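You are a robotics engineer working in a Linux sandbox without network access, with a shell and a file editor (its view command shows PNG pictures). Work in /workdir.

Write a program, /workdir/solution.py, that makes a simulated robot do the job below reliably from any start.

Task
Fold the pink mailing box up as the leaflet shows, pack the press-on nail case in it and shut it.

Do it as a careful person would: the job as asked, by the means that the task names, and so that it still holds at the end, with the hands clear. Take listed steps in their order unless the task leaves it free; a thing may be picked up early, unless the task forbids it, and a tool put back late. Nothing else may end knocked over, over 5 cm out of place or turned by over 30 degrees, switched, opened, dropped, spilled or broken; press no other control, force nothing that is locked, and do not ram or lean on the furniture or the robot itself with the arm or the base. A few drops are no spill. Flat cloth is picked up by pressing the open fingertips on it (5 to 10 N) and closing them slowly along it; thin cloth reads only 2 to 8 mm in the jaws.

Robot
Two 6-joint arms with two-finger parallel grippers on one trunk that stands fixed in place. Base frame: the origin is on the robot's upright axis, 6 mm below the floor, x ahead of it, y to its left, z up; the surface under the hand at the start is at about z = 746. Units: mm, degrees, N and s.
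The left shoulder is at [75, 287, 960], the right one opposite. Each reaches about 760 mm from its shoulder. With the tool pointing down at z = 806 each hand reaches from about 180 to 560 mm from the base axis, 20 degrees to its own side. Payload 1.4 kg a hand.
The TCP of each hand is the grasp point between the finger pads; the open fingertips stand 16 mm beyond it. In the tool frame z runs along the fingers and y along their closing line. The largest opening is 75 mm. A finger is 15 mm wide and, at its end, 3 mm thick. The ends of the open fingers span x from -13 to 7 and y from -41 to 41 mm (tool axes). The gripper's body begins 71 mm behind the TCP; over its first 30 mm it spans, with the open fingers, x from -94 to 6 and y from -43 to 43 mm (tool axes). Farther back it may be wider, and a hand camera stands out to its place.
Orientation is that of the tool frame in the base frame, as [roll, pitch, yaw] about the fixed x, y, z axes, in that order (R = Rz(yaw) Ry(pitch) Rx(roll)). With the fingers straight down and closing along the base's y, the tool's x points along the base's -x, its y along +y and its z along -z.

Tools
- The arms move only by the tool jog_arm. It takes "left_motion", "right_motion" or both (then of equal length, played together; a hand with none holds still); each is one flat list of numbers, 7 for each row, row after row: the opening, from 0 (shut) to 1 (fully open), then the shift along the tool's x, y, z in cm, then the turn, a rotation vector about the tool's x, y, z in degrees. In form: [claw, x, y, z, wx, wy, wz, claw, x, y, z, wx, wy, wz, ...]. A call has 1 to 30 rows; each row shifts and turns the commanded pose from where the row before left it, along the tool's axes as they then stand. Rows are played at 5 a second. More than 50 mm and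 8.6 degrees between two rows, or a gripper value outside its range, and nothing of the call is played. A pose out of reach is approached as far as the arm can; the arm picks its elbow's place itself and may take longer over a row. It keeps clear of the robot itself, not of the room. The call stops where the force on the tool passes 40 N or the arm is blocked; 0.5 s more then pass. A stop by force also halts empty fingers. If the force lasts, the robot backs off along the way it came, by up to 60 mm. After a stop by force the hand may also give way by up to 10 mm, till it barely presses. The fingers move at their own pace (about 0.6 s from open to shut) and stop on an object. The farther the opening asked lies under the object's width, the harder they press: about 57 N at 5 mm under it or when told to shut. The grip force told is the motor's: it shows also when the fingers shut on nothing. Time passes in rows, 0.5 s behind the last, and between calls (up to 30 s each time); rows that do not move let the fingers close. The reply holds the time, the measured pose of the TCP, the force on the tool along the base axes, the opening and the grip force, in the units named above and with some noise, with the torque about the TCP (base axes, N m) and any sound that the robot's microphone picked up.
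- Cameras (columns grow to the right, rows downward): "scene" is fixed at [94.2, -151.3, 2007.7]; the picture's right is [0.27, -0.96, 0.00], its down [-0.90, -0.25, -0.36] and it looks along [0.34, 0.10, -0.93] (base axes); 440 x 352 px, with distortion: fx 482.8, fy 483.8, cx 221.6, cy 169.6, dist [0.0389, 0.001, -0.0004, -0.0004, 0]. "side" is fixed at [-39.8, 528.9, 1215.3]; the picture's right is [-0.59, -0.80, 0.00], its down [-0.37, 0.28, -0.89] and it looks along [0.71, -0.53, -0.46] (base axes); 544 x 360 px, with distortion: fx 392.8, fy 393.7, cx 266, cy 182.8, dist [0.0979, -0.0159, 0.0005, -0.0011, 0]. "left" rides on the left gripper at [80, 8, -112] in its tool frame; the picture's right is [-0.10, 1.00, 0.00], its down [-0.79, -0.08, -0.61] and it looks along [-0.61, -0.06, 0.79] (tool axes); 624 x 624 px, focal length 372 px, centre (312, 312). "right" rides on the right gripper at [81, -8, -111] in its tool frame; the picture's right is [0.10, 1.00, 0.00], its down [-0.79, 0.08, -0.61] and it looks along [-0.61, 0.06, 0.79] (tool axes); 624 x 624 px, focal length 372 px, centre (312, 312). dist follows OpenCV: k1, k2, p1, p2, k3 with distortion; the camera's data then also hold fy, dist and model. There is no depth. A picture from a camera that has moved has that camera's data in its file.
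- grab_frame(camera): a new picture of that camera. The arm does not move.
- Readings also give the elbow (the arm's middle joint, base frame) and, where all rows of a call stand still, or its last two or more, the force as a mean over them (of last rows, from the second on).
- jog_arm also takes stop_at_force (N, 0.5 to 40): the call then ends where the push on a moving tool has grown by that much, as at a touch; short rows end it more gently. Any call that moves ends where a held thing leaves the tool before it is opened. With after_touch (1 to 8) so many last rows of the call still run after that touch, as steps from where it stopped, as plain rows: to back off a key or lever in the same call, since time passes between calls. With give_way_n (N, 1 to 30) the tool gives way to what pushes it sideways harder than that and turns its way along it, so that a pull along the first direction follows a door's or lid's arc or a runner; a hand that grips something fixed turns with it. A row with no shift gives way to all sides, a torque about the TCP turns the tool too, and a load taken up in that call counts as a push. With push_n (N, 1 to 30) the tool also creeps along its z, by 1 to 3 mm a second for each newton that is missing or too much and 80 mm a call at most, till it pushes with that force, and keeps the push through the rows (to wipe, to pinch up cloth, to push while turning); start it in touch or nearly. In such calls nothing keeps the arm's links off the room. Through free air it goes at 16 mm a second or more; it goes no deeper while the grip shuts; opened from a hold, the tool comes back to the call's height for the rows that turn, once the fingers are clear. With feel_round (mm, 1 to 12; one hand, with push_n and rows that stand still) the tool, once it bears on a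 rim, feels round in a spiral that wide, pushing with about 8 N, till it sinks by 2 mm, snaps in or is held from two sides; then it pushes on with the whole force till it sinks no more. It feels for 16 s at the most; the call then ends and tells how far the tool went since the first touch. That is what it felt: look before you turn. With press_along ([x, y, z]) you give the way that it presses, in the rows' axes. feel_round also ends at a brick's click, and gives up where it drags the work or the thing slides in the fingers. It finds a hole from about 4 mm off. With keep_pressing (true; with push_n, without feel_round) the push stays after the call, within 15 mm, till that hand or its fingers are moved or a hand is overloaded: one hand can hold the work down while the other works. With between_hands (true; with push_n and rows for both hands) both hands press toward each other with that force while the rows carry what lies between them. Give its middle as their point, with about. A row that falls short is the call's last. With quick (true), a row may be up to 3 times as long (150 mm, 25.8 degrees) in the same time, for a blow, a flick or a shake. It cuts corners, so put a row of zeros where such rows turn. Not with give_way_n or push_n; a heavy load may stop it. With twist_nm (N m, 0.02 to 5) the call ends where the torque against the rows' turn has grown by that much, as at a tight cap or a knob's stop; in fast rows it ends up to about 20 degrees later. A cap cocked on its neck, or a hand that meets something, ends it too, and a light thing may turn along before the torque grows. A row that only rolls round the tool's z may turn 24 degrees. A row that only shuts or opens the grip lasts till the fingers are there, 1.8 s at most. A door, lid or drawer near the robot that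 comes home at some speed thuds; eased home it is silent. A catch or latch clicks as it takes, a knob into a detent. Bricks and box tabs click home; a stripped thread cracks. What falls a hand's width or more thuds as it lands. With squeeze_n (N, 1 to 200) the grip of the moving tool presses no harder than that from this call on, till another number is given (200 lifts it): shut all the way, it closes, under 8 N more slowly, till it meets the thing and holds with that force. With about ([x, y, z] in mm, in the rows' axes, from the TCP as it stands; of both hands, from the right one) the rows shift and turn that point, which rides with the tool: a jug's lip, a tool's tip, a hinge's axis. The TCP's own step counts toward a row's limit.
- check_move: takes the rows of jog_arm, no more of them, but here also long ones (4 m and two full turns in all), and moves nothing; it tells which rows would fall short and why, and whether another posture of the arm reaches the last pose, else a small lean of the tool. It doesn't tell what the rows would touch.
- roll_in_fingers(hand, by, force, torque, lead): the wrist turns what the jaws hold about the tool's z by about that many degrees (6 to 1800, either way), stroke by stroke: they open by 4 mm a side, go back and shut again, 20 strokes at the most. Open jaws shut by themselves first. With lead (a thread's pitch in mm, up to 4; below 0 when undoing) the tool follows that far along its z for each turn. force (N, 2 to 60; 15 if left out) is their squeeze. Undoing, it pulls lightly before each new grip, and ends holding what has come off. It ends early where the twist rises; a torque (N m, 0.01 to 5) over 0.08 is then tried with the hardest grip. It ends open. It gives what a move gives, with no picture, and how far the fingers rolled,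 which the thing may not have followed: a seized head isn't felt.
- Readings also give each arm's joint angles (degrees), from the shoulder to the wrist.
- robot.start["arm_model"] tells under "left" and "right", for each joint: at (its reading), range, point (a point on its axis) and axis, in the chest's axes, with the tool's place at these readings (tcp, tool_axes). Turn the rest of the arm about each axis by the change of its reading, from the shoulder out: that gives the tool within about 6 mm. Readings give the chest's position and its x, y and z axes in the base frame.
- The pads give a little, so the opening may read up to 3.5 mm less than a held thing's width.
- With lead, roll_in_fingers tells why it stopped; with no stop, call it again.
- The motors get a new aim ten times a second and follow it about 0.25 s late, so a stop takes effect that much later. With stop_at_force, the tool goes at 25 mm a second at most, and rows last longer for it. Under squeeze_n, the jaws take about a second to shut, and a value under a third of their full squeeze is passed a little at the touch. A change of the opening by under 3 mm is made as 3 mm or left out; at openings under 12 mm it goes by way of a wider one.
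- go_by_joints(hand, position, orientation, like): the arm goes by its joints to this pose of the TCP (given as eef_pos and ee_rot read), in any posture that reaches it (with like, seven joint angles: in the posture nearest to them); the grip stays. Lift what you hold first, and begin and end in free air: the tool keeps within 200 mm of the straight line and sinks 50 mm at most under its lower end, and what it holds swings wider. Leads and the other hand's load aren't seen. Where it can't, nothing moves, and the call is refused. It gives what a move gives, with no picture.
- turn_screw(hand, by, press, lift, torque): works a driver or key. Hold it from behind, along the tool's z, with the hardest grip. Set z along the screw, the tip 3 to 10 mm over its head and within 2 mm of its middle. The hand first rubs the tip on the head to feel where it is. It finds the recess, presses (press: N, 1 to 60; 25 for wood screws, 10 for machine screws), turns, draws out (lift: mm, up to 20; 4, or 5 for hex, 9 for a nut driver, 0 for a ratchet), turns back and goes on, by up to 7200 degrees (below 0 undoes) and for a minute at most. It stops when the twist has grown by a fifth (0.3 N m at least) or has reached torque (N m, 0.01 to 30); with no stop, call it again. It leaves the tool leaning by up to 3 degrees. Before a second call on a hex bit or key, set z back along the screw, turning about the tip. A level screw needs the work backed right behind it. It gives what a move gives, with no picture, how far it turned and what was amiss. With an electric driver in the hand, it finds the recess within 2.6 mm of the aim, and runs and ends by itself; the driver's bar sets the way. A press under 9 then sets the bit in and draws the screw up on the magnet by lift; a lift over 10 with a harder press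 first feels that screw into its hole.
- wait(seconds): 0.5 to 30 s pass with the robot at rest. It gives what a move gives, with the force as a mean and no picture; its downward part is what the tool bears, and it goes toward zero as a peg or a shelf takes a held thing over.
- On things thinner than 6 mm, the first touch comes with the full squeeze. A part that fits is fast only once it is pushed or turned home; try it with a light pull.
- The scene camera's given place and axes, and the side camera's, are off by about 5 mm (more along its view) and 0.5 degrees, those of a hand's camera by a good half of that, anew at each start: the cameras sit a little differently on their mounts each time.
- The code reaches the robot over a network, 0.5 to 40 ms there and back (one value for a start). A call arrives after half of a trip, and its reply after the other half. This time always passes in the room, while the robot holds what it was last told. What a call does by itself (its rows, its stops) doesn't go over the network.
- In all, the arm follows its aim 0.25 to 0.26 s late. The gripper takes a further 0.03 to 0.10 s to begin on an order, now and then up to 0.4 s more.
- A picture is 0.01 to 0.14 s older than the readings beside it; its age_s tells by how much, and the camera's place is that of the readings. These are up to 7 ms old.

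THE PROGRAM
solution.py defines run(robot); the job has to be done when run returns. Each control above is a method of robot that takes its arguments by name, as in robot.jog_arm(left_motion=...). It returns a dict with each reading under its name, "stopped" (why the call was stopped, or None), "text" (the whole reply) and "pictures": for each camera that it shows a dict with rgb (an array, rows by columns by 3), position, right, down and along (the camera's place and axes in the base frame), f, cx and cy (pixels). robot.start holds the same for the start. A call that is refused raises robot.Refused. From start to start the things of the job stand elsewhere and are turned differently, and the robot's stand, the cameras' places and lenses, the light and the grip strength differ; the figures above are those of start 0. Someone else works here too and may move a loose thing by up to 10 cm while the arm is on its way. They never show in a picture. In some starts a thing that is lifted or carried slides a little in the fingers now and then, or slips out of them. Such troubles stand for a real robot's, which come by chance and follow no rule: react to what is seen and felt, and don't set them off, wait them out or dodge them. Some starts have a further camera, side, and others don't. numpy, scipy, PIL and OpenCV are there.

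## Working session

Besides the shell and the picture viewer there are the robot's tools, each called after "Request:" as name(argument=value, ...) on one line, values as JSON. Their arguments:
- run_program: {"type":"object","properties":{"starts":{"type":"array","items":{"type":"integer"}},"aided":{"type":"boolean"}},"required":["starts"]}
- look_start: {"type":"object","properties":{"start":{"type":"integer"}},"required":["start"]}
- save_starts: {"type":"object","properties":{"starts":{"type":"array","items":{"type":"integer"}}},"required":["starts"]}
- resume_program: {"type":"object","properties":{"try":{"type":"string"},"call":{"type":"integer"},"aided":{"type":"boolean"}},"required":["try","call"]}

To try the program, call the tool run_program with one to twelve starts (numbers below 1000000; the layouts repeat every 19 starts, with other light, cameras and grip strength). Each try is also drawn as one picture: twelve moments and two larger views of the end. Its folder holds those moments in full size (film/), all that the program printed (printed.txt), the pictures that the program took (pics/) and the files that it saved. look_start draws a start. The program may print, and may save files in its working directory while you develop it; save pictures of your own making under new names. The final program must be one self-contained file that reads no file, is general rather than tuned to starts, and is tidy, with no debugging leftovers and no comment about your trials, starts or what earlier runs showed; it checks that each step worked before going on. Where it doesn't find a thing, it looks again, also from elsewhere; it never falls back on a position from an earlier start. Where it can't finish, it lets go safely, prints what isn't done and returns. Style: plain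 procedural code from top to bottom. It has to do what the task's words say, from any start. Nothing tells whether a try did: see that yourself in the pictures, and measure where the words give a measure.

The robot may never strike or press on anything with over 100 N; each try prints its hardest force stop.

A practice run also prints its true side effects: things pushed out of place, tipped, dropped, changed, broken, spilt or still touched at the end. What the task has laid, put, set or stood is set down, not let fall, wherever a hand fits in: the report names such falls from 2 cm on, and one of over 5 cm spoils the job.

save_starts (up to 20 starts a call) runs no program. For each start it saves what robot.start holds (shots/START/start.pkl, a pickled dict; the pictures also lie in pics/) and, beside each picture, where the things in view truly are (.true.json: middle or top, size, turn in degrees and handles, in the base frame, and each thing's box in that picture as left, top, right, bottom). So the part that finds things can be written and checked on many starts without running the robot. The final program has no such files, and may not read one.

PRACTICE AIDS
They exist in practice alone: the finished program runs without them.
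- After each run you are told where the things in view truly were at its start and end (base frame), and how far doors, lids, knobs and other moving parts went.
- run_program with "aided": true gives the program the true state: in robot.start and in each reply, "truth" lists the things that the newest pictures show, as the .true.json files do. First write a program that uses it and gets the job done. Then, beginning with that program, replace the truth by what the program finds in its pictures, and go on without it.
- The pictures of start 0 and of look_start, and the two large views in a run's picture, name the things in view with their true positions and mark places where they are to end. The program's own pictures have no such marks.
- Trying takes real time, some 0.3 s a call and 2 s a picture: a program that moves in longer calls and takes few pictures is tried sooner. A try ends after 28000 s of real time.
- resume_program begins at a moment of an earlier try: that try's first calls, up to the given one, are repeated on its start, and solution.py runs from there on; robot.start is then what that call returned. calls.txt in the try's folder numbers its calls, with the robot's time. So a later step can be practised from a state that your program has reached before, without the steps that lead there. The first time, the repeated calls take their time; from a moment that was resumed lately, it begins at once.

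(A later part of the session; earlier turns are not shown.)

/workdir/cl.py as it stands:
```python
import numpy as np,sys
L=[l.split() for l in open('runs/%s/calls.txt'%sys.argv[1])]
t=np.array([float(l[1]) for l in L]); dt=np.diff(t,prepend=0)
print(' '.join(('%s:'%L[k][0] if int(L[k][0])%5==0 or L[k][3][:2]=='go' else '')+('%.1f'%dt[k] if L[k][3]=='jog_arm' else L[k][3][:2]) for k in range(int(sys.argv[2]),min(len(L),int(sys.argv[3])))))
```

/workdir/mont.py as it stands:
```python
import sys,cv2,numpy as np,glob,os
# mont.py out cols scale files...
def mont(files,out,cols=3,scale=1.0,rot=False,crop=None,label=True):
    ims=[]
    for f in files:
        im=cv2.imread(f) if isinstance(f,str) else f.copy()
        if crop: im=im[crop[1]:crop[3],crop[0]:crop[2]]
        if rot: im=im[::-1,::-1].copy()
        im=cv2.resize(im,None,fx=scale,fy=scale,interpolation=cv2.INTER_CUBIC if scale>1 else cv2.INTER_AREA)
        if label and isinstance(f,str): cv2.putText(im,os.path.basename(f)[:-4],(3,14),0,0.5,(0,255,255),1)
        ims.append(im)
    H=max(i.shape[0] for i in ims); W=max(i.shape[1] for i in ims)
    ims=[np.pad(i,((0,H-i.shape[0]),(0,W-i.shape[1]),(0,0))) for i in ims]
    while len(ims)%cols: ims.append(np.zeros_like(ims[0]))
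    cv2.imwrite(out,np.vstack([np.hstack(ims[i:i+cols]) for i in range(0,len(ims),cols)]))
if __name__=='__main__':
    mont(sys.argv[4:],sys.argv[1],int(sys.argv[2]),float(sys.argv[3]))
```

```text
truly, at the end (base frame, mm): pink mailing box middle [420.0, -11.0, 736.0], turned 16.0 degrees; press-on nail case middle [417.0, -12.0, 749.0], turned -164.0 degrees; pink mailing box inside top [419.0, -9.0, 738.0], turned 16.0 degrees; pink mailing box left front ear middle [381.0, -91.0, 758.0], turned to 89.5 degrees (shut 90.0, open 0.0); pink mailing box wall top middle [438.0, -75.0, 779.0], turned to 91.1 degrees (shut 90.0, open 0.0); pink mailing box front wall middle [439.0, -78.0, 758.0], turned to 89.3 degrees (shut 90.0, open 0.0); pink mailing box back wall middle [401.0, 56.0, 758.0], turned to 87.5 degrees (shut 90.0, open 0.0); pink mailing box inner wall middle [437.0, -71.0, 758.0], turned to 88.0 degrees (shut 90.0, open 0.0); pink mailing box left side middle [337.0, -35.0, 758.0], turned to 89.8 degrees (shut 90.0, open 0.0); pink mailing box left back ear middle [342.0, 34.0, 758.0], turned to 91.7 degrees (shut 90.0, open 0.0); pink mailing box lid flap middle [436.0, -67.0, 756.0], turned to 84.3 degrees (shut 90.0, open 0.0); pink mailing box left lid wing middle [342.0, -28.0, 760.0], turned to 98.2 degrees (shut 90.0, open 0.0); pink mailing box right back ear middle [462.0, 69.0, 758.0], turned to 91.6 degrees (shut 90.0, open 0.0); pink mailing box lid middle [418.0, -4.0, 776.0], turned to 95.3 degrees (shut 90.0, open 0.0); pink mailing box right front ear middle [495.0, -58.0, 758.0], turned to 89.5 degrees (shut 90.0, open 0.0); pink mailing box right lid wing middle [495.0, 16.0, 760.0], turned to 97.3 degrees (shut 90.0, open 0.0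)
truly, parts that move: pink mailing box left lid wing turns from 90 (shut) to 0 (open) degrees: 0 at the start, 0 to 172 on the way, 98.2 at the end; pink mailing box left back ear turns from 90 (shut) to 0 (open) degrees: 0 at the start, -24.7 to 172 on the way, 91.7 at the end; pink mailing box lid turns from 90 (shut) to 0 (open) degrees: 0 at the start, 0 to 95.3 on the way, 95.3 at the end; pink mailing box back wall turns from 90 (shut) to 0 (open) degrees: -0 at the start, -0.6 to 90.8 on the way, 87.5 at the end; pink mailing box lid flap turns from 90 (shut) to 0 (open) degrees: 0 at the start, 0 to 144.9 on the way, 84.3 at the end; pink mailing box left side turns from 90 (shut) to 0 (open) degrees: 0 at the start, 0 to 147.1 on the way, 89.8 at the end; pink mailing box right lid wing turns from 90 (shut) to 0 (open) degrees: 0 at the start, 0 to 172 on the way, 97.3 at the end; pink mailing box right back ear turns from 90 (shut) to 0 (open) degrees: 0 at the start, -21 to 172 on the way, 91.6 at the end

start 136: the program ran to its end; ended at 1066 s after 501 calls; force stops 0; side effects: none; picture: runs/127_start136/film.png
truly, at the start (base frame, mm): pink mailing box middle [477.0, 88.0, 735.0], turned 48.0 degrees; press-on nail case middle [662.0, -75.0, 745.0], turned 174.0 degrees; pink mailing box inside top [476.0, 89.0, 737.0], turned 48.0 degrees; pink mailing box right lid wing middle [411.0, 281.0, 735.0], turned to 0.0 degrees (shut 90.0, open 0.0); pink mailing box lid middle [347.0, 207.0, 735.0], turned to 0.0 degrees (shut 90.0, open 0.0); pink mailing box back wall middle [410.0, 149.0, 735.0], turned to -0.0 degrees (shut 90.0, open 0.0); pink mailing box right back ear middle [483.0, 229.0, 735.0], turned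 to 0.0 degrees (shut 90.0, open 0.0); pink mailing box lid flap middle [287.0, 262.0, 735.0], turned to 0.0 degrees (shut 90.0, open 0.0); leaflet middle [535.0, 415.0, 867.0], turned -31.0 degrees; pink mailing box left lid wing middle [279.0, 136.0, 735.0], turned to 0.0 degrees (shut 90.0, open 0.0); pink mailing box right side middle [550.0, 168.0, 735.0], turned to 0.0 degrees (shut 90.0, open 0.0); pink mailing box left back ear middle [338.0, 69.0, 735.0], turned to 0.0 degrees (shut 90.0, open 0.0); pink mailing box left side middle [404.0, 8.0, 735.0], turned to 0.0 degrees (shut 90.0, open 0.0); pink mailing box front wall middle [544.0, 27.0, 735.0], turned to -0.0 degrees (shut 90.0, open 0.0); pink mailing box right front ear middle [618.0, 105.0, 735.0], turned to -0.0 degrees (shut 90.0, open 0.0); pink mailing box wall top middle [563.0, 10.0, 735.0], turned to -0.0 degrees (shut 90.0, open 0.0)
truly, at the end (base frame, mm): pink mailing box middle [409.0, -22.0, 735.0], turned 16.0 degrees; press-on nail case middle [408.0, -18.0, 748.0], turned -162.0 degrees; pink mailing box inside top [409.0, -20.0, 737.0], turned 16.0 degrees; leaflet middle [535.0, 415.0, 867.0], turned -31.0 degrees; pink mailing box left front ear middle [369.0, -101.0, 757.0], turned to 89.5 degrees (shut 90.0, open 0.0); pink mailing box wall top middle [427.0, -86.0, 778.0], turned to 91.2 degrees (shut 90.0, open 0.0); pink mailing box front wall middle [428.0, -89.0, 757.0], turned to 89.3 degrees (shut 90.0, open 0.0); pink mailing box inner wall middle [426.0, -82.0, 757.0], turned to 87.9 degrees (shut 90.0, open 0.0); pink mailing box lid flap middle [425.0, -78.0, 759.0], turned to 85.6 degrees (shut 90.0, open 0.0); pink mailing box left side middle [326.0, -45.0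, 757.0], turned to 89.5 degrees (shut 90.0, open 0.0); pink mailing box left lid wing middle [331.0, -39.0, 761.0], turned to 97.6 degrees (shut 90.0, open 0.0); pink mailing box back wall middle [390.0, 46.0, 757.0], turned to 87.2 degrees (shut 90.0, open 0.0); pink mailing box left back ear middle [331.0, 25.0, 757.0], turned to 89.3 degrees (shut 90.0, open 0.0); pink mailing box right back ear middle [451.0, 58.0, 757.0], turned to 89.3 degrees (shut 90.0, open 0.0); pink mailing box lid middle [407.0, -15.0, 777.0], turned to 93.9 degrees (shut 90.0, open 0.0); pink mailing box right front ear middle [484.0, -69.0, 757.0], turned to 89.5 degrees (shut 90.0, open 0.0)
truly, parts that move: pink mailing box right lid wing turns from 90 (shut) to 0 (open) degrees: 0 at the start, 0 to 172 on the way, 97 at the end; pink mailing box lid turns from 90 (shut) to 0 (open) degrees: 0 at the start, 0 to 93.9 on the way, 93.9 at the end; pink mailing box back wall turns from 90 (shut) to 0 (open) degrees: -0 at the start, -0.6 to 90.8 on the way, 87.2 at the end; pink mailing box right back ear turns from 90 (shut) to 0 (open) degrees: 0 at the start, -21.5 to 172 on the way, 89.3 at the end; pink mailing box lid flap turns from 90 (shut) to 0 (open) degrees: 0 at the start, 0 to 126.2 on the way, 85.6 at the end; pink mailing box left lid wing turns from 90 (shut) to 0 (open) degrees: 0 at the start, 0 to 172 on the way, 97.6 at the end; pink mailing box right side turns from 90 (shut) to 0 (open) degrees: 0 at the start, 0 to 143.7 on the way, 89.7 at the end; pink mailing box left back ear turns from 90 (shut) to 0 (open) degrees: 0 at the start, -11.9 to 172 on the way, 89.3 at the end

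start 138: the program ran to its end; ended at 1109 s after 534 calls; force stops 0; side effects: none; picture: runs/127_start138/film.png
truly, at the start (base frame, mm): pink mailing box middle [499.0, -32.0, 750.0], turned 17.0 degrees; press-on nail case middle [598.0, -318.0, 759.0], turned 46.0 degrees; pink mailing box inside top [499.0, -31.0, 751.0], turned 17.0 degrees; pink mailing box left back ear middle [370.0, 23.0, 750.0], turned to 0.0 degrees (shut 90.0, open 0.0); pink mailing box left lid wing middle [353.0, 111.0, 750.0], turned to 0.0 degrees (shut 90.0, open 0.0); pink mailing box left front ear middle [423.0, -152.0, 750.0], turned to -0.0 degrees (shut 90.0, open 0.0); pink mailing box left side middle [396.0, -64.0, 750.0], turned to 0.0 degrees (shut 90.0, open 0.0); pink mailing box lid middle [448.0, 136.0, 750.0], turned to 0.0 degrees (shut 90.0, open 0.0); pink mailing box back wall middle [473.0, 55.0, 750.0], turned to -0.0 degrees (shut 90.0, open 0.0); pink mailing box lid flap middle [424.0, 214.0, 750.0], turned to 0.0 degrees (shut 90.0, open 0.0); pink mailing box inner wall middle [540.0, -166.0, 750.0], turned to 0.0 degrees (shut 90.0, open 0.0); pink mailing box wall top middle [533.0, -143.0, 750.0], turned to -0.0 degrees (shut 90.0, open 0.0); pink mailing box front wall middle [525.0, -119.0, 750.0], turned to -0.0 degrees (shut 90.0, open 0.0); pink mailing box right lid wing middle [541.0, 168.0, 750.0], turned to 0.0 degrees (shut 90.0, open 0.0); pink mailing box right back ear middle [576.0, 85.0, 750.0], turned to 0.0 degrees (shut 90.0, open 0.0); pink mailing box right side middle [603.0, -1.0, 750.0], turned to 0.0 degrees (shut 90.0, open 0.0)
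truly, at the end (base frame, mm): pink mailing box middle [411.0, 0.0, 750.0], turned 13.0 degrees; press-on nail case middle [400.0, 3.0, 762.0], turned 13.0 degrees; pink mailing box inside top [410.0, 1.0, 751.0], turned 13.0 degrees; pink mailing box left front ear middle [367.0, -78.0, 771.0], turned to 89.5 degrees (shut 90.0, open 0.0); pink mailing box back wall middle [395.0, 68.0, 771.0], turned to 87.1 degrees (shut 90.0, open 0.0); pink mailing box wall top middle [425.0, -65.0, 793.0], turned to 89.0 degrees (shut 90.0, open 0.0); pink mailing box left back ear middle [335.0, 50.0, 771.0], turned to 89.3 degrees (shut 90.0, open 0.0); pink mailing box front wall middle [426.0, -68.0, 771.0], turned to 89.3 degrees (shut 90.0, open 0.0); pink mailing box right back ear middle [456.0, 78.0, 771.0], turned to 89.3 degrees (shut 90.0, open 0.0); pink mailing box inner wall middle [425.0, -61.0, 772.0], turned to 90.0 degrees (shut 90.0, open 0.0); pink mailing box lid flap middle [424.0, -57.0, 774.0], turned to 86.0 degrees (shut 90.0, open 0.0); pink mailing box left side middle [326.0, -20.0, 771.0], turned to 89.5 degrees (shut 90.0, open 0.0); pink mailing box left lid wing middle [332.0, -14.0, 776.0], turned to 97.0 degrees (shut 90.0, open 0.0); pink mailing box lid middle [409.0, 7.0, 792.0], turned to 93.4 degrees (shut 90.0, open 0.0); pink mailing box right front ear middle [483.0, -51.0, 771.0], turned to 89.5 degrees (shut 90.0, open 0.0); pink mailing box right lid wing middle [488.0, 22.0, 776.0], turned to 96.8 degrees (shut 90.0, open 0.0)
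truly, parts that move: pink mailing box left back ear turns from 90 (shut) to 0 (open) degrees: 0 at the start, -11 to 172 on the way, 89.3 at the end; pink mailing box left lid wing turns from 90 (shut) to 0 (open) degrees: 0 at the start, 0 to 172 on the way, 97 at the end; pink mailing box left front ear turns from 90 (shut) to 0 (open) degrees: -0 at the start, -11.1 to 172 on the way, 89.5 at the end; pink mailing box left side turns from 90 (shut) to 0 (open) degrees: 0 at the start, 0 to 139.7 on the way, 89.5 at the end; pink mailing box lid turns from 90 (shut) to 0 (open) degrees: 0 at the start, -0.5 to 93.4 on the way, 93.4 at the end; pink mailing box back wall turns from 90 (shut) to 0 (open) degrees: -0 at the start, -0.6 to 90.7 on the way, 87.1 at the end; pink mailing box lid flap turns from 90 (shut) to 0 (open) degrees: 0 at the start, 0 to 121 on the way, 86 at the end; pink mailing box inner wall turns from 90 (shut) to 0 (open) degrees: 0 at the start, 0 to 125 on the way, 90 at the end
Trouble with shutting the lid: the flap has slipped from the fingers

start 139: the program ran to its end; ended at 1034 s after 491 calls; force stops 0; side effects: none; picture: runs/127_start139/film.png
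truly, at the start (base frame, mm): pink mailing box middle [379.0, 115.0, 739.0], turned -142.0 degrees; press-on nail case middle [594.0, -145.0, 748.0], turned -158.0 degrees; pink mailing box inside top [380.0, 114.0, 740.0], turned -142.0 degrees; pink mailing box front wall middle [323.0, 187.0, 739.0], turned to -0.0 degrees (shut 90.0, open 0.0); pink mailing box wall top middle [307.0, 206.0, 739.0], turned to -0.0 degrees (shut 90.0, open 0.0); pink mailing box right front ear middle [237.0, 121.0, 739.0], turned to -0.0 degrees (shut 90.0, open 0.0); pink mailing box inner wall middle [292.0, 225.0, 739.0], turned to 0.0 degrees (shut 90.0, open 0.0); pink mailing box right side middle [294.0, 48.0, 739.0], turned to 0.0 degrees (shut 90.0, open 0.0); pink mailing box left front ear middle [406.0, 255.0, 739.0], turned to -0.0 degrees (shut 90.0, open 0.0); pink mailing box left side middle [464.0, 182.0, 739.0], turned to 0.0 degrees (shut 90.0, open 0.0); pink mailing box back wall middle [435.0, 44.0, 739.0], turned to -0.0 degrees (shut 90.0, open 0.0); pink mailing box right back ear middle [350.0, -22.0, 739.0], turned to 0.0 degrees (shut 90.0, open 0.0); pink mailing box left back ear middle [520.0, 112.0, 739.0], turned to 0.0 degrees (shut 90.0, open 0.0); pink mailing box lid middle [488.0, -23.0, 739.0], turned to 0.0 degrees (shut 90.0, open 0.0); pink mailing box right lid wing middle [413.0, -86.0, 739.0], turned to 0.0 degrees (shut 90.0, open 0.0); leaflet middle [526.0, 402.0, 870.0], turned -35.0 degrees
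truly, at the end (base frame, mm): pink mailing box middle [417.0, -18.0, 739.0], turned 15.0 degrees; press-on nail case middle [409.0, -15.0, 751.0], turned -165.0 degrees; pink mailing box inside top [417.0, -17.0, 740.0], turned 15.0 degrees; leaflet middle [526.0, 402.0, 870.0], turned -35.0 degrees; pink mailing box left front ear middle [377.0, -98.0, 760.0], turned to 89.5 degrees (shut 90.0, open 0.0); pink mailing box wall top middle [434.0, -82.0, 782.0], turned to 86.9 degrees (shut 90.0, open 0.0); pink mailing box front wall middle [435.0, -85.0, 760.0], turned to 89.3 degrees (shut 90.0, open 0.0); pink mailing box inner wall middle [433.0, -78.0, 761.0], turned to 92.2 degrees (shut 90.0, open 0.0); pink mailing box lid flap middle [432.0, -74.0, 761.0], turned to 85.3 degrees (shut 90.0, open 0.0); pink mailing box left side middle [334.0, -41.0, 760.0], turned to 89.7 degrees (shut 90.0, open 0.0); pink mailing box left lid wing middle [339.0, -35.0, 764.0], turned to 98.7 degrees (shut 90.0, open 0.0); pink mailing box back wall middle [399.0, 49.0, 760.0], turned to 87.2 degrees (shut 90.0, open 0.0); pink mailing box left back ear middle [340.0, 29.0, 760.0], turned to 89.3 degrees (shut 90.0, open 0.0); pink mailing box right back ear middle [460.0, 61.0, 760.0], turned to 89.8 degrees (shut 90.0, open 0.0); pink mailing box lid middle [415.0, -12.0, 780.0], turned to 94.3 degrees (shut 90.0, open 0.0); pink mailing box right front ear middle [492.0, -66.0, 761.0], turned to 89.5 degrees (shut 90.0, open 0.0)
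truly, parts that move: pink mailing box front wall turns from 90 (shut) to 0 (open) degrees: -0 at the start, -1.6 to 91.4 on the way, 89.3 at the end; pink mailing box wall top turns from 90 (shut) to 0 (open) degrees: -0 at the start, -0 to 90.8 on the way, 86.9 at the end; pink mailing box right front ear turns from 90 (shut) to 0 (open) degrees: -0 at the start, -9.1 to 172 on the way, 89.5 at the end; pink mailing box inner wall turns from 90 (shut) to 0 (open) degrees: 0 at the start, 0 to 126.5 on the way, 92.2 at the end; pink mailing box right side turns from 90 (shut) to 0 (open) degrees: 0 at the start, 0 to 138.5 on the way, 89.4 at the end; pink mailing box left front ear turns from 90 (shut) to 0 (open) degrees: -0 at the start, -20.2 to 172 on the way, 89.5 at the end; pink mailing box left side turns from 90 (shut) to 0 (open) degrees: 0 at the start, 0 to 143.1 on the way, 89.7 at the end; pink mailing box back wall turns from 90 (shut) to 0 (open) degrees: -0 at the start, -0.6 to 90.9 on the way, 87.2 at the end

start 141: the program ran to its end; ended at 1033 s after 489 calls; force stops 0; side effects: none; picture: runs/127_start141/film.png
truly, at the start (base frame, mm): pink mailing box middle [404.0, 152.0, 746.0], turned 61.0 degrees; press-on nail case middle [563.0, -47.0, 756.0], turned -124.0 degrees; pink mailing box inside top [403.0, 153.0, 748.0], turned 61.0 degrees; pink mailing box back wall middle [325.0, 196.0, 746.0], turned to -0.0 degrees (shut 90.0, open 0.0); pink mailing box lid middle [250.0, 237.0, 746.0], turned to 0.0 degrees (shut 90.0, open 0.0); pink mailing box right back ear middle [377.0, 290.0, 746.0], turned to 0.0 degrees (shut 90.0, open 0.0); pink mailing box right lid wing middle [295.0, 324.0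, 746.0], turned to 0.0 degrees (shut 90.0, open 0.0); pink mailing box right side middle [456.0, 247.0, 746.0], turned to 0.0 degrees (shut 90.0, open 0.0); pink mailing box left back ear middle [273.0, 101.0, 746.0], turned to 0.0 degrees (shut 90.0, open 0.0); pink mailing box left lid wing middle [200.0, 152.0, 746.0], turned to 0.0 degrees (shut 90.0, open 0.0); pink mailing box left side middle [352.0, 57.0, 746.0], turned to 0.0 degrees (shut 90.0, open 0.0); pink mailing box lid flap middle [179.0, 276.0, 746.0], turned to 0.0 degrees (shut 90.0, open 0.0); pink mailing box front wall middle [484.0, 108.0, 746.0], turned to -0.0 degrees (shut 90.0, open 0.0); pink mailing box right front ear middle [537.0, 202.0, 746.0], turned to -0.0 degrees (shut 90.0, open 0.0); pink mailing box wall top middle [505.0, 96.0, 746.0], turned to -0.0 degrees (shut 90.0, open 0.0); pink mailing box left front ear middle [433.0, 12.0, 746.0], turned to -0.0 degrees (shut 90.0, open 0.0)
truly, at the end (base frame, mm): pink mailing box middle [425.0, -3.0, 746.0], turned 14.0 degrees; press-on nail case middle [427.0, 1.0, 759.0], turned -164.0 degrees; pink mailing box inside top [424.0, -1.0, 748.0], turned 14.0 degrees; pink mailing box left front ear middle [383.0, -81.0, 768.0], turned to 89.5 degrees (shut 90.0, open 0.0); leaflet middle [587.0, 396.0, 878.0], turned -52.0 degrees; pink mailing box wall top middle [441.0, -67.0, 790.0], turned to 85.6 degrees (shut 90.0, open 0.0); pink mailing box back wall middle [408.0, 65.0, 768.0], turned to 87.2 degrees (shut 90.0, open 0.0); pink mailing box left back ear middle [348.0, 46.0, 768.0], turned to 89.4 degrees (shut 90.0, open 0.0); pink mailing box front wall middle [442.0, -70.0, 768.0], turned to 89.3 degrees (shut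 90.0, open 0.0); pink mailing box right back ear middle [469.0, 77.0, 768.0], turned to 89.4 degrees (shut 90.0, open 0.0); pink mailing box inner wall middle [440.0, -63.0, 769.0], turned to 93.4 degrees (shut 90.0, open 0.0); pink mailing box lid flap middle [439.0, -59.0, 769.0], turned to 85.2 degrees (shut 90.0, open 0.0); pink mailing box left side middle [341.0, -24.0, 768.0], turned to 89.4 degrees (shut 90.0, open 0.0); pink mailing box left lid wing middle [346.0, -18.0, 772.0], turned to 97.8 degrees (shut 90.0, open 0.0); pink mailing box lid middle [423.0, 4.0, 788.0], turned to 94.4 degrees (shut 90.0, open 0.0); pink mailing box right front ear middle [499.0, -52.0, 768.0], turned to 89.5 degrees (shut 90.0, open 0.0)
truly, parts that move: pink mailing box back wall turns from 90 (shut) to 0 (open) degrees: -0 at the start, -0.6 to 90.8 on the way, 87.2 at the end; pink mailing box lid turns from 90 (shut) to 0 (open) degrees: 0 at the start, 0 to 94.4 on the way, 94.4 at the end; pink mailing box right back ear turns from 90 (shut) to 0 (open) degrees: 0 at the start, -12 to 172 on the way, 89.4 at the end; pink mailing box right lid wing turns from 90 (shut) to 0 (open) degrees: 0 at the start, 0 to 172 on the way, 93.4 at the end; pink mailing box right side turns from 90 (shut) to 0 (open) degrees: 0 at the start, 0 to 139.9 on the way, 89.4 at the end; pink mailing box left back ear turns from 90 (shut) to 0 (open) degrees: 0 at the start, -12.5 to 172 on the way, 89.4 at the end; pink mailing box left lid wing turns from 90 (shut) to 0 (open) degrees: 0 at the start, 0 to 172 on the way, 97.8 at the end; pink mailing box left side turns from 90 (shut) to 0 (open) degrees: 0 at the start, 0 to 140.5 on the way, 89.4 at the end

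start 142: the program ran to its end; ended at 1079 s after 526 calls; force stops 0; side effects: none; picture: runs/127_start142/film.png
truly, at the start (base frame, mm): pink mailing box middle [426.0, -8.0, 732.0], turned 30.0 degrees; press-on nail case middle [610.0, -260.0, 741.0], turned 13.0 degrees; pink mailing box inside top [425.0, -6.0, 733.0], turned 30.0 degrees; teal towel middle [423.0, 582.0, 759.0], its own corners [[325.0, 667.0, 731.0], [441.0, 582.0, 731.0], [557.0, 582.0, 731.0], [366.0, 616.0, 795.0]], 17% lying open; pink mailing box left front ear middle [379.0, -142.0, 732.0], turned to -0.0 degrees (shut 90.0, open 0.0); pink mailing box inner wall middle [496.0, -129.0, 732.0], turned to 0.0 degrees (shut 90.0, open 0.0); pink mailing box wall top middle [484.0, -108.0, 732.0], turned to -0.0 degrees (shut 90.0, open 0.0); pink mailing box left side middle [332.0, -62.0, 732.0], turned to 0.0 degrees (shut 90.0, open 0.0); pink mailing box front wall middle [471.0, -86.0, 732.0], turned to -0.0 degrees (shut 90.0, open 0.0); pink mailing box lid flap middle [297.0, 215.0, 732.0], turned to 0.0 degrees (shut 90.0, open 0.0); pink mailing box right lid wing middle [421.0, 196.0, 732.0], turned to 0.0 degrees (shut 90.0, open 0.0); pink mailing box left back ear middle [287.0, 16.0, 732.0], turned to 0.0 degrees (shut 90.0, open 0.0); pink mailing box right front ear middle [566.0, -34.0, 732.0], turned to -0.0 degrees (shut 90.0, open 0.0); pink mailing box lid middle [337.0, 145.0, 732.0], turned to 0.0 degrees (shut 90.0, open 0.0); pink mailing box back wall middle [380.0, 71.0, 732.0], turned to -0.0 degrees (shut 90.0, open 0.0); pink mailing box right side middle [519.0, 47.0, 732.0], turned to 0.0 degrees (shut 90.0, open 0.0)
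truly, at the end (base frame, mm): pink mailing box middle [414.0, -3.0, 732.0], turned 16.0 degrees; press-on nail case middle [411.0, 1.0, 744.0], turned 16.0 degrees; pink mailing box inside top [413.0, -1.0, 733.0], turned 16.0 degrees; pink mailing box left front ear middle [374.0, -82.0, 754.0], turned to 89.5 degrees (shut 90.0, open 0.0); pink mailing box wall top middle [432.0, -66.0, 775.0], turned to 85.7 degrees (shut 90.0, open 0.0); pink mailing box back wall middle [395.0, 65.0, 753.0], turned to 87.2 degrees (shut 90.0, open 0.0); pink mailing box left back ear middle [336.0, 44.0, 754.0], turned to 89.4 degrees (shut 90.0, open 0.0); pink mailing box front wall middle [433.0, -69.0, 753.0], turned to 89.3 degrees (shut 90.0, open 0.0); pink mailing box inner wall middle [431.0, -63.0, 754.0], turned to 93.3 degrees (shut 90.0, open 0.0); pink mailing box right back ear middle [456.0, 78.0, 754.0], turned to 89.4 degrees (shut 90.0, open 0.0); pink mailing box lid flap middle [430.0, -58.0, 756.0], turned to 86.0 degrees (shut 90.0, open 0.0); pink mailing box left side middle [330.0, -26.0, 753.0], turned to 89.2 degrees (shut 90.0, open 0.0); pink mailing box left lid wing middle [336.0, -20.0, 758.0], turned to 97.4 degrees (shut 90.0, open 0.0); pink mailing box lid middle [412.0, 4.0, 774.0], turned to 93.6 degrees (shut 90.0, open 0.0); teal towel middle [423.0, 582.0, 759.0], its own corners [[325.0, 667.0, 731.0], [441.0, 582.0, 731.0], [557.0, 582.0, 731.0], [366.0, 616.0, 795.0]], 17% lying open; pink mailing box right front ear middle [489.0, -50.0, 754.0], turned to 89.5 degrees (shut 90.0, open 0.0)
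truly, parts that move: pink mailing box left front ear turns from 90 (shut) to 0 (open) degrees: -0 at the start, -9.2 to 172 on the way, 89.5 at the end; pink mailing box inner wall turns from 90 (shut) to 0 (open) degrees: 0 at the start, -0.1 to 127.8 on the way, 93.3 at the end; pink mailing box wall top turns from 90 (shut) to 0 (open) degrees: -0 at the start, -0.2 to 91.5 on the way, 85.7 at the end; pink mailing box left side turns from 90 (shut) to 0 (open) degrees: 0 at the start, 0 to 138.7 on the way, 89.2 at the end; pink mailing box front wall turns from 90 (shut) to 0 (open) degrees: -0 at the start, -0.3 to 90.9 on the way, 89.3 at the end; pink mailing box lid flap turns from 90 (shut) to 0 (open) degrees: 0 at the start, 0 to 121.1 on the way, 86 at the end; pink mailing box right lid wing turns from 90 (shut) to 0 (open) degrees: 0 at the start, 0 to 172 on the way, 96.4 at the end; pink mailing box left back ear turns from 90 (shut) to 0 (open) degrees: 0 at the start, -9.2 to 172 on the way, 89.4 at the end

start 151: the program ran to its end; ended at 1004 s after 496 calls; force stops 0; side effects: none; picture: runs/127_start151/film.png
truly, at the start (base frame, mm): pink mailing box middle [474.0, 229.0, 734.0], turned 64.0 degrees; press-on nail case middle [647.0, -19.0, 743.0], turned -146.0 degrees; pink mailing box inside top [473.0, 230.0, 735.0], turned 64.0 degrees; pink mailing box lid middle [315.0, 306.0, 734.0], turned to 0.0 degrees (shut 90.0, open 0.0); pink mailing box left lid wing middle [270.0, 219.0, 734.0], turned to 0.0 degrees (shut 90.0, open 0.0); pink mailing box lid flap middle [242.0, 341.0, 734.0], turned to 0.0 degrees (shut 90.0, open 0.0); pink mailing box back wall middle [392.0, 269.0, 734.0], turned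 to -0.0 degrees (shut 90.0, open 0.0); pink mailing box left back ear middle [346.0, 171.0, 734.0], turned to 0.0 degrees (shut 90.0, open 0.0); pink mailing box right lid wing middle [356.0, 395.0, 734.0], turned to 0.0 degrees (shut 90.0, open 0.0); pink mailing box right back ear middle [440.0, 366.0, 734.0], turned to 0.0 degrees (shut 90.0, open 0.0); pink mailing box left side middle [427.0, 132.0, 734.0], turned to 0.0 degrees (shut 90.0, open 0.0); pink mailing box right side middle [521.0, 327.0, 734.0], turned to 0.0 degrees (shut 90.0, open 0.0); pink mailing box front wall middle [556.0, 190.0, 734.0], turned to -0.0 degrees (shut 90.0, open 0.0); pink mailing box left front ear middle [511.0, 92.0, 734.0], turned to -0.0 degrees (shut 90.0, open 0.0); pink mailing box wall top middle [578.0, 179.0, 734.0], turned to -0.0 degrees (shut 90.0, open 0.0); pink mailing box right front ear middle [605.0, 286.0, 734.0], turned to -0.0 degrees (shut 90.0, open 0.0)
truly, at the end (base frame, mm): pink mailing box middle [420.0, 30.0, 734.0], turned 13.0 degrees; press-on nail case middle [412.0, 32.0, 746.0], turned -166.0 degrees; pink mailing box inside top [420.0, 32.0, 735.0], turned 13.0 degrees; pink mailing box back wall middle [404.0, 99.0, 755.0], turned to 87.1 degrees (shut 90.0, open 0.0); pink mailing box left back ear middle [345.0, 80.0, 754.0], turned to 89.4 degrees (shut 90.0, open 0.0); pink mailing box right back ear middle [466.0, 109.0, 755.0], turned to 89.4 degrees (shut 90.0, open 0.0); pink mailing box left front ear middle [378.0, -47.0, 754.0], turned to 89.6 degrees (shut 90.0, open 0.0); pink mailing box lid middle [419.0, 37.0, 777.0], turned to 92.7 degrees (shut 90.0, open 0.0); pink mailing box wall top middle [435.0, -34.0, 777.0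], turned to 86.5 degrees (shut 90.0, open 0.0); pink mailing box left lid wing middle [341.0, 16.0, 761.0], turned to 97.4 degrees (shut 90.0, open 0.0); pink mailing box front wall middle [436.0, -37.0, 755.0], turned to 89.3 degrees (shut 90.0, open 0.0); pink mailing box left side middle [337.0, 10.0, 755.0], turned to 91.6 degrees (shut 90.0, open 0.0); pink mailing box lid flap middle [433.0, -26.0, 760.0], turned to 86.7 degrees (shut 90.0, open 0.0); pink mailing box inner wall middle [434.0, -30.0, 756.0], turned to 92.6 degrees (shut 90.0, open 0.0); pink mailing box right lid wing middle [499.0, 53.0, 761.0], turned to 90.8 degrees (shut 90.0, open 0.0); pink mailing box right side middle [505.0, 50.0, 755.0], turned to 89.1 degrees (shut 90.0, open 0.0)
truly, parts that move: pink mailing box lid turns from 90 (shut) to 0 (open) degrees: 0 at the start, -0.1 to 92.7 on the way, 92.7 at the end; pink mailing box left lid wing turns from 90 (shut) to 0 (open) degrees: 0 at the start, 0 to 172 on the way, 97.4 at the end; pink mailing box lid flap turns from 90 (shut) to 0 (open) degrees: 0 at the start, 0 to 121.6 on the way, 86.7 at the end; pink mailing box back wall turns from 90 (shut) to 0 (open) degrees: -0 at the start, -0.5 to 90.7 on the way, 87.1 at the end; pink mailing box left back ear turns from 90 (shut) to 0 (open) degrees: 0 at the start, -8.1 to 172 on the way, 89.4 at the end; pink mailing box right lid wing turns from 90 (shut) to 0 (open) degrees: 0 at the start, 0 to 172 on the way, 90.8 at the end; pink mailing box right back ear turns from 90 (shut) to 0 (open) degrees: 0 at the start, -9.9 to 172 on the way, 89.4 at the end; pink mailing box left side turns from 90 (shut) to 0 (open) degrees: 0 at the start, 0 to 138.4 on the way, 91.6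 at the end

start 154: the program ran to its end; ended at 1029 s after 493 calls; force stops 1, the hardest at 40 N; side effects: none; picture: runs/127_start154/film.png
truly, at the start (base frame, mm): pink mailing box middle [470.0, 251.0, 740.0], turned 53.0 degrees; press-on nail case middle [680.0, -36.0, 750.0], turned -99.0 degrees; pink mailing box inside top [469.0, 252.0, 742.0], turned 53.0 degrees; pink mailing box left back ear middle [333.0, 219.0, 740.0], turned to 0.0 degrees (shut 90.0, open 0.0); pink mailing box left lid wing middle [268.0, 280.0, 740.0], turned to 0.0 degrees (shut 90.0, open 0.0); pink mailing box back wall middle [397.0, 305.0, 740.0], turned to -0.0 degrees (shut 90.0, open 0.0); pink mailing box lid middle [329.0, 357.0, 740.0], turned to 0.0 degrees (shut 90.0, open 0.0); pink mailing box left side middle [405.0, 164.0, 740.0], turned to 0.0 degrees (shut 90.0, open 0.0); pink mailing box lid flap middle [264.0, 405.0, 740.0], turned to 0.0 degrees (shut 90.0, open 0.0); pink mailing box right lid wing middle [385.0, 437.0, 740.0], turned to 0.0 degrees (shut 90.0, open 0.0); pink mailing box right back ear middle [462.0, 391.0, 740.0], turned to 0.0 degrees (shut 90.0, open 0.0); pink mailing box left front ear middle [479.0, 109.0, 740.0], turned to -0.0 degrees (shut 90.0, open 0.0); pink mailing box front wall middle [543.0, 196.0, 740.0], turned to -0.0 degrees (shut 90.0, open 0.0); pink mailing box right side middle [535.0, 337.0, 740.0], turned to 0.0 degrees (shut 90.0, open 0.0); pink mailing box wall top middle [562.0, 182.0, 740.0], turned to -0.0 degrees (shut 90.0, open 0.0); pink mailing box inner wall middle [582.0, 167.0, 740.0], turned to 0.0 degrees (shut 90.0, open 0.0)
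truly, at the end (base frame, mm): pink mailing box middle [431.0, 33.0, 740.0], turned 11.0 degrees; press-on nail case middle [426.0, 37.0, 753.0], turned -168.0 degrees; pink mailing box inside top [431.0, 35.0, 742.0], turned 11.0 degrees; pink mailing box left back ear middle [357.0, 85.0, 762.0], turned to 89.3 degrees (shut 90.0, open 0.0); pink mailing box back wall middle [417.0, 102.0, 762.0], turned to 87.2 degrees (shut 90.0, open 0.0); pink mailing box right back ear middle [479.0, 110.0, 762.0], turned to 89.4 degrees (shut 90.0, open 0.0); pink mailing box left front ear middle [386.0, -43.0, 762.0], turned to 89.5 degrees (shut 90.0, open 0.0); pink mailing box lid middle [430.0, 40.0, 782.0], turned to 94.1 degrees (shut 90.0, open 0.0); pink mailing box left lid wing middle [352.0, 22.0, 766.0], turned to 96.8 degrees (shut 90.0, open 0.0); pink mailing box wall top middle [444.0, -32.0, 783.0], turned to 90.8 degrees (shut 90.0, open 0.0); pink mailing box left side middle [346.0, 16.0, 762.0], turned to 89.6 degrees (shut 90.0, open 0.0); pink mailing box front wall middle [445.0, -35.0, 762.0], turned to 89.3 degrees (shut 90.0, open 0.0); pink mailing box inner wall middle [443.0, -28.0, 762.0], turned to 88.3 degrees (shut 90.0, open 0.0); pink mailing box lid flap middle [442.0, -24.0, 763.0], turned to 85.4 degrees (shut 90.0, open 0.0); pink mailing box right lid wing middle [511.0, 54.0, 766.0], turned to 87.5 degrees (shut 90.0, open 0.0); pink mailing box right side middle [516.0, 50.0, 762.0], turned to 89.6 degrees (shut 90.0, open 0.0)
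truly, parts that move: pink mailing box left back ear turns from 90 (shut) to 0 (open) degrees: 0 at the start, -10.8 to 172 on the way, 89.3 at the end; pink mailing box left lid wing turns from 90 (shut) to 0 (open) degrees: 0 at the start, 0 to 172 on the way, 96.8 at the end; pink mailing box back wall turns from 90 (shut) to 0 (open) degrees: -0 at the start, -0.6 to 90.8 on the way, 87.2 at the end; pink mailing box lid turns from 90 (shut) to 0 (open) degrees: 0 at the start, 0 to 94.1 on the way, 94.1 at the end; pink mailing box left side turns from 90 (shut) to 0 (open) degrees: 0 at the start, 0 to 139.2 on the way, 89.6 at the end; pink mailing box lid flap turns from 90 (shut) to 0 (open) degrees: 0 at the start, 0 to 127.3 on the way, 85.4 at the end; pink mailing box right lid wing turns from 90 (shut) to 0 (open) degrees: 0 at the start, 0 to 172 on the way, 87.5 at the end; pink mailing box right back ear turns from 90 (shut) to 0 (open) degrees: 0 at the start, -17.9 to 172 on the way, 89.4 at the end
Trouble with the left hand's survey: left hand, stopped in row 4 (left hand): the force on the tool passed its limit at 40 N (the readings are from after the stop); the commanded pose is now the measured one

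start 156: the program ran to its end; ended at 1091 s after 521 calls; force stops 0; side effects: none; picture: runs/127_start156/film.png
truly, at the start (base frame, mm): pink mailing box middle [437.0, 188.0, 737.0], turned 89.0 degrees; press-on nail case middle [662.0, 37.0, 746.0], turned -99.0 degrees; pink mailing box inside top [435.0, 188.0, 738.0], turned 89.0 degrees; pink mailing box right lid wing middle [259.0, 289.0, 737.0], turned to 0.0 degrees (shut 90.0, open 0.0); pink mailing box right back ear middle [348.0, 297.0, 737.0], turned to 0.0 degrees (shut 90.0, open 0.0); pink mailing box lid middle [260.0, 191.0, 737.0], turned to -0.0 degrees (shut 90.0, open 0.0); pink mailing box back wall middle [346.0, 190.0, 737.0], turned to -0.0 degrees (shut 90.0, open 0.0); pink mailing box lid flap middle [179.0, 192.0, 737.0], turned to 0.0 degrees (shut 90.0, open 0.0); pink mailing box right side middle [438.0, 296.0, 737.0], turned to 0.0 degrees (shut 90.0, open 0.0); pink mailing box left lid wing middle [256.0, 93.0, 737.0], turned to 0.0 degrees (shut 90.0, open 0.0); pink mailing box left back ear middle [345.0, 82.0, 737.0], turned to 0.0 degrees (shut 90.0, open 0.0); pink mailing box left side middle [435.0, 80.0, 737.0], turned to 0.0 degrees (shut 90.0, open 0.0); pink mailing box right front ear middle [531.0, 295.0, 737.0], turned to -0.0 degrees (shut 90.0, open 0.0); pink mailing box front wall middle [528.0, 187.0, 737.0], turned to -0.0 degrees (shut 90.0, open 0.0); pink mailing box wall top middle [552.0, 186.0, 737.0], turned to -0.0 degrees (shut 90.0, open 0.0); pink mailing box inner wall middle [577.0, 186.0, 737.0], turned to 0.0 degrees (shut 90.0, open 0.0)
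truly, at the end (base frame, mm): pink mailing box middle [426.0, 39.0, 737.0], turned 15.0 degrees; press-on nail case middle [420.0, 38.0, 749.0], turned -164.0 degrees; pink mailing box inside top [425.0, 41.0, 738.0], turned 15.0 degrees; pink mailing box left back ear middle [349.0, 87.0, 758.0], turned to 89.3 degrees (shut 90.0, open 0.0); pink mailing box back wall middle [408.0, 107.0, 758.0], turned to 87.2 degrees (shut 90.0, open 0.0); pink mailing box right back ear middle [469.0, 119.0, 758.0], turned to 89.3 degrees (shut 90.0, open 0.0); pink mailing box lid middle [424.0, 46.0, 778.0], turned to 94.5 degrees (shut 90.0, open 0.0); pink mailing box left front ear middle [385.0, -40.0, 759.0], turned to 89.5 degrees (shut 90.0, open 0.0); pink mailing box left lid wing middle [348.0, 23.0, 762.0], turned to 98.0 degrees (shut 90.0, open 0.0); pink mailing box left side middle [342.0, 17.0, 758.0], turned to 89.4 degrees (shut 90.0, open 0.0); pink mailing box wall top middle [443.0, -25.0, 780.0], turned to 90.5 degrees (shut 90.0, open 0.0); pink mailing box right lid wing middle [503.0, 64.0, 762.0], turned to 92.9 degrees (shut 90.0, open 0.0); pink mailing box front wall middle [444.0, -28.0, 758.0], turned to 89.3 degrees (shut 90.0, open 0.0); pink mailing box inner wall middle [442.0, -21.0, 759.0], turned to 88.6 degrees (shut 90.0, open 0.0); pink mailing box right side middle [510.0, 61.0, 758.0], turned to 89.6 degrees (shut 90.0, open 0.0); pink mailing box lid flap middle [441.0, -17.0, 759.0], turned to 85.0 degrees (shut 90.0, open 0.0)
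truly, parts that move: pink mailing box right lid wing turns from 90 (shut) to 0 (open) degrees: 0 at the start, 0 to 172 on the way, 92.9 at the end; pink mailing box right back ear turns from 90 (shut) to 0 (open) degrees: 0 at the start, -8 to 172 on the way, 89.3 at the end; pink mailing box lid turns from 90 (shut) to 0 (open) degrees: -0 at the start, -0.1 to 94.5 on the way, 94.5 at the end; pink mailing box back wall turns from 90 (shut) to 0 (open) degrees: -0 at the start, -0.7 to 90.7 on the way, 87.2 at the end; pink mailing box lid flap turns from 90 (shut) to 0 (open) degrees: 0 at the start, 0 to 122.8 on the way, 85 at the end; pink mailing box right side turns from 90 (shut) to 0 (open) degrees: 0 at the start, 0 to 138 on the way, 89.6 at the end; pink mailing box left lid wing turns from 90 (shut) to 0 (open) degrees: 0 at the start, 0 to 172 on the way, 98 at the end; pink mailing box left back ear turns from 90 (shut) to 0 (open) degrees: 0 at the start, -13.8 to 172 on the way, 89.3 at the end
```

```bash
cd /workdir; python3 - <<'EOF'
import glob,cv2
from mont import mont
ims=[]
for d in sorted(glob.glob('runs/127_*')):
    f=sorted(glob.glob(d+'/pics/*_right.png'))[-1]; im=cv2.resize(cv2.imread(f)[::-1,::-1][150:],(360,274),interpolation=cv2.INTER_AREA); cv2.putText(im,d[-3:],(3,18),0,.7,(0,255,255),2); ims.append(im)
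mont(ims,'tmp/m.png',4,1)
EOF
for r in 127_start154 124_start135; do grep -n go_by runs/$r/calls.txt | tr '\n' ' '; echo; python3 cl.py $r 30 90; done; grep -n -B3 -A3 "stop" runs/121_start2/dev.txt | head -20; sed -n 1,22p runs/121_start2/dev.txt | cut -c1-170
```

```text
1:1 0.8 s go_by_joints 2:2 1.4 s go_by_joints 38:38 74.3 s go_by_joints 39:39 75.0 s go_by_joints 
2.1 2.1 gr 4.7 35:1.3 1.3 1.3 38:go 39:go 40:1.7 2.7 gr 5.3 gr 45:3.9 gr 4.2 1.8 1.3 50:1.7 2.5 2.1 2.1 gr 55:4.8 1.3 1.3 1.7 2.1 60:1.6 gr 2.7 7.3 1.5 65:gr 0.9 gr 2.4 4.1 70:2.1 gr 5.4 gr 5.2 75:gr 7.0 2.5 gr 6.8 80:3.1 gr 6.7 2.0 gr 85:4.1 4.7 gr 4.1 4.5 90:1.3
1:1 0.8 s go_by_joints 2:2 1.5 s go_by_joints 28:28 54.7 s go_by_joints 29:29 55.4 s go_by_joints 
2.7 gr 4.9 gr 35:3.8 gr 4.3 0.7 1.3 40:1.3 2.2 3.1 2.1 2.1 45:gr 4.7 1.3 1.3 1.6 50:2.5 2.1 2.1 gr 4.7 55:1.3 1.3 2.1 2.5 2.1 60:2.1 gr 4.5 gr 5.4 65:4.0 2.3 gr 2.4 gr 70:4.9 1.3 2.3 gr 4.5 75:4.8 gr 5.3 gr 6.8 80:1.7 gr 6.8 2.5 gr 85:6.9 2.8 gr 4.5 4.6 90:gr
  MARK s0 7
  done finding the blank #7 [470. 251. 738.  53.] est [-1. 10. -0.  1.] 
  MARK s1 19
  done the left hand's survey #19 [470. 251. 738.  53.] est [-1. 10.  1.  1.] 
  MARK s2 21
  done the right hand's survey #21 [470. 251. 738.  53.] est [-1. 10.  1.  1.] 
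  MARK s3 22
  done making room #22 [470. 251. 738.  53.] est [-1. 10.  1.  1.] 
  sideL l fan10 est 0 true 0 
  sideL l fan10 est 20 true 18  [-1.6 -3.7] 0/52 0/53 L12 0/43 0/42 18/42 45/39
  sideL l fan10 est 31 true 30  [-4.3 -4.1] L-2 18/44 18/44 35/42 63/38
  sideL l fan10 est 53 true 52  [-3.5 -3.4] L-3 31/40 54/26 102/2
  drew r 14/14 [-96.7   0.   15.1]  w15.2
   to [414.  86.  15.] #57 [415.  81. 740.  15.] est [-1.  7.  0.  1.] sideL=51(53)
  MARK s4 57
  done the left hand's survey #57 [415.  81. 740.  15.] est [-1.  7.  0.  1.] sideL=51(53)
  MARK s5 69
  done the right hand's survey #69 [415.  81. 740.  15.] est [-1.  6. -1.  1.] sideL=51(53)
  sideL l fan10 est 53 true 51 
  sideL l fan10 est 81 true 81  53/63 88/44 113/36 127/32 135/27 138/25 142/20 142/15
  MARK s6 85
  done the left side #85 [413.  83. 740.  14.] est [ 0.  5. -1.  1.] sideL=81(81) fearL=-4(0) bearL=-4(0)
```

View /workdir/tmp/m.png

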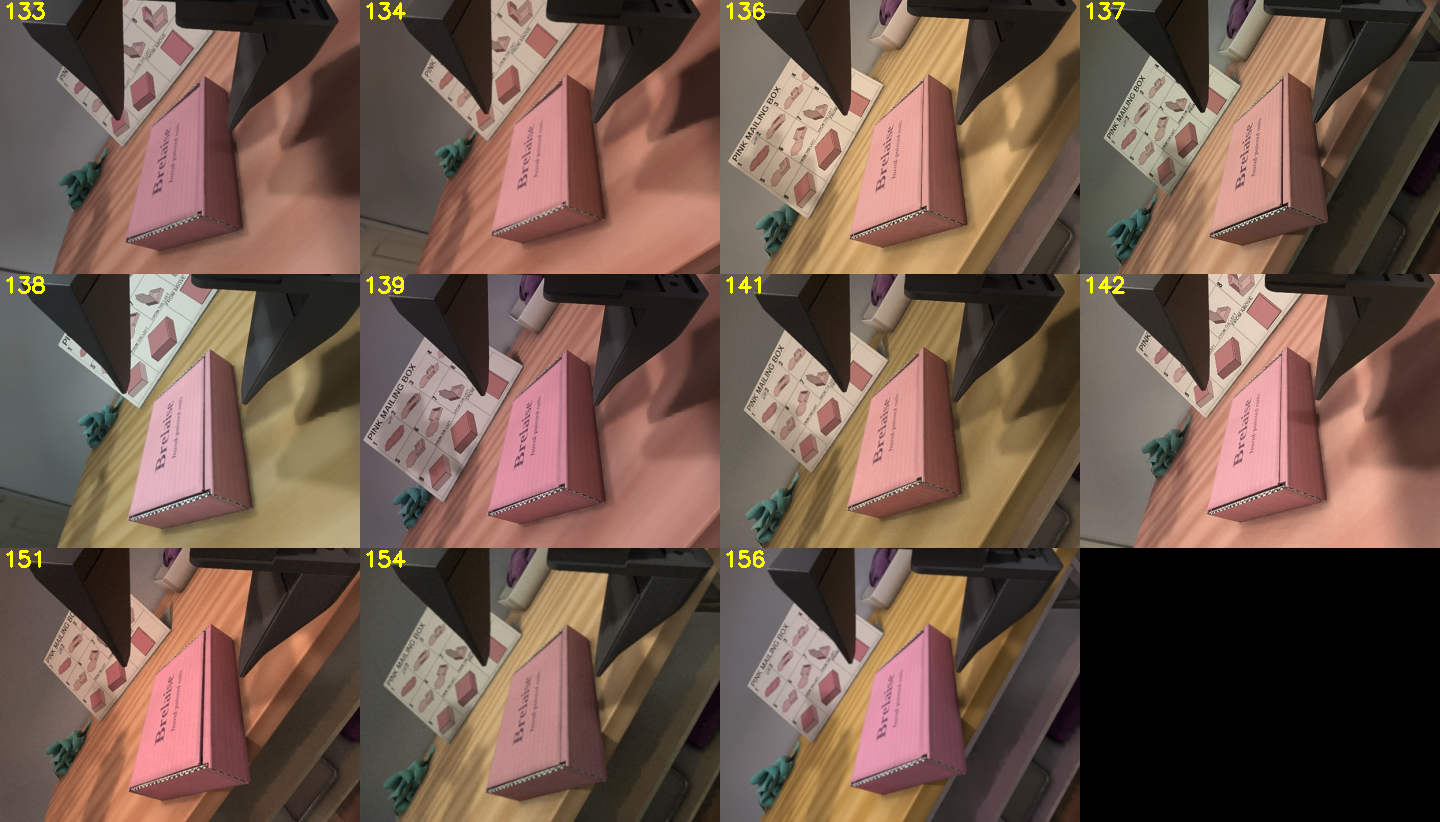

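```bash
cd /workdir && cmp solution.py runs/127_start156/solution.py && echo same && grep -nE "open\(|pickle|truth|\.dev|#dev|imwrite|imread|os\." solution.py; grep -nE "^(import|from) " solution.py | tr '\n' ';'; echo; grep -n "print(" solution.py; grep -niE "#.*(trial|start [0-9]|earlier|debug|layout)" solution.py; sed -n 1,8p solution.py
```

```text
same
6:import itertools;7:import re;8:from types import SimpleNamespace;10:import cv2;11:import numpy as np;12:from scipy.spatial.transform import Rotation;
1633:            print('While letting go:', trouble)
1649:            print(f'Trouble with {title}: {trouble}')
1687:        print('Not done:', ', '.join(step[0] for step in remaining))
"""Fold the pink mailing box, pack the press-on nail case in it and shut the lid.

Units are mm, degrees and N.  The box frame has its origin under the middle of the
box's base, x toward the right side, y toward the lid and z up.
"""
import itertools
import re
from types import SimpleNamespace
```

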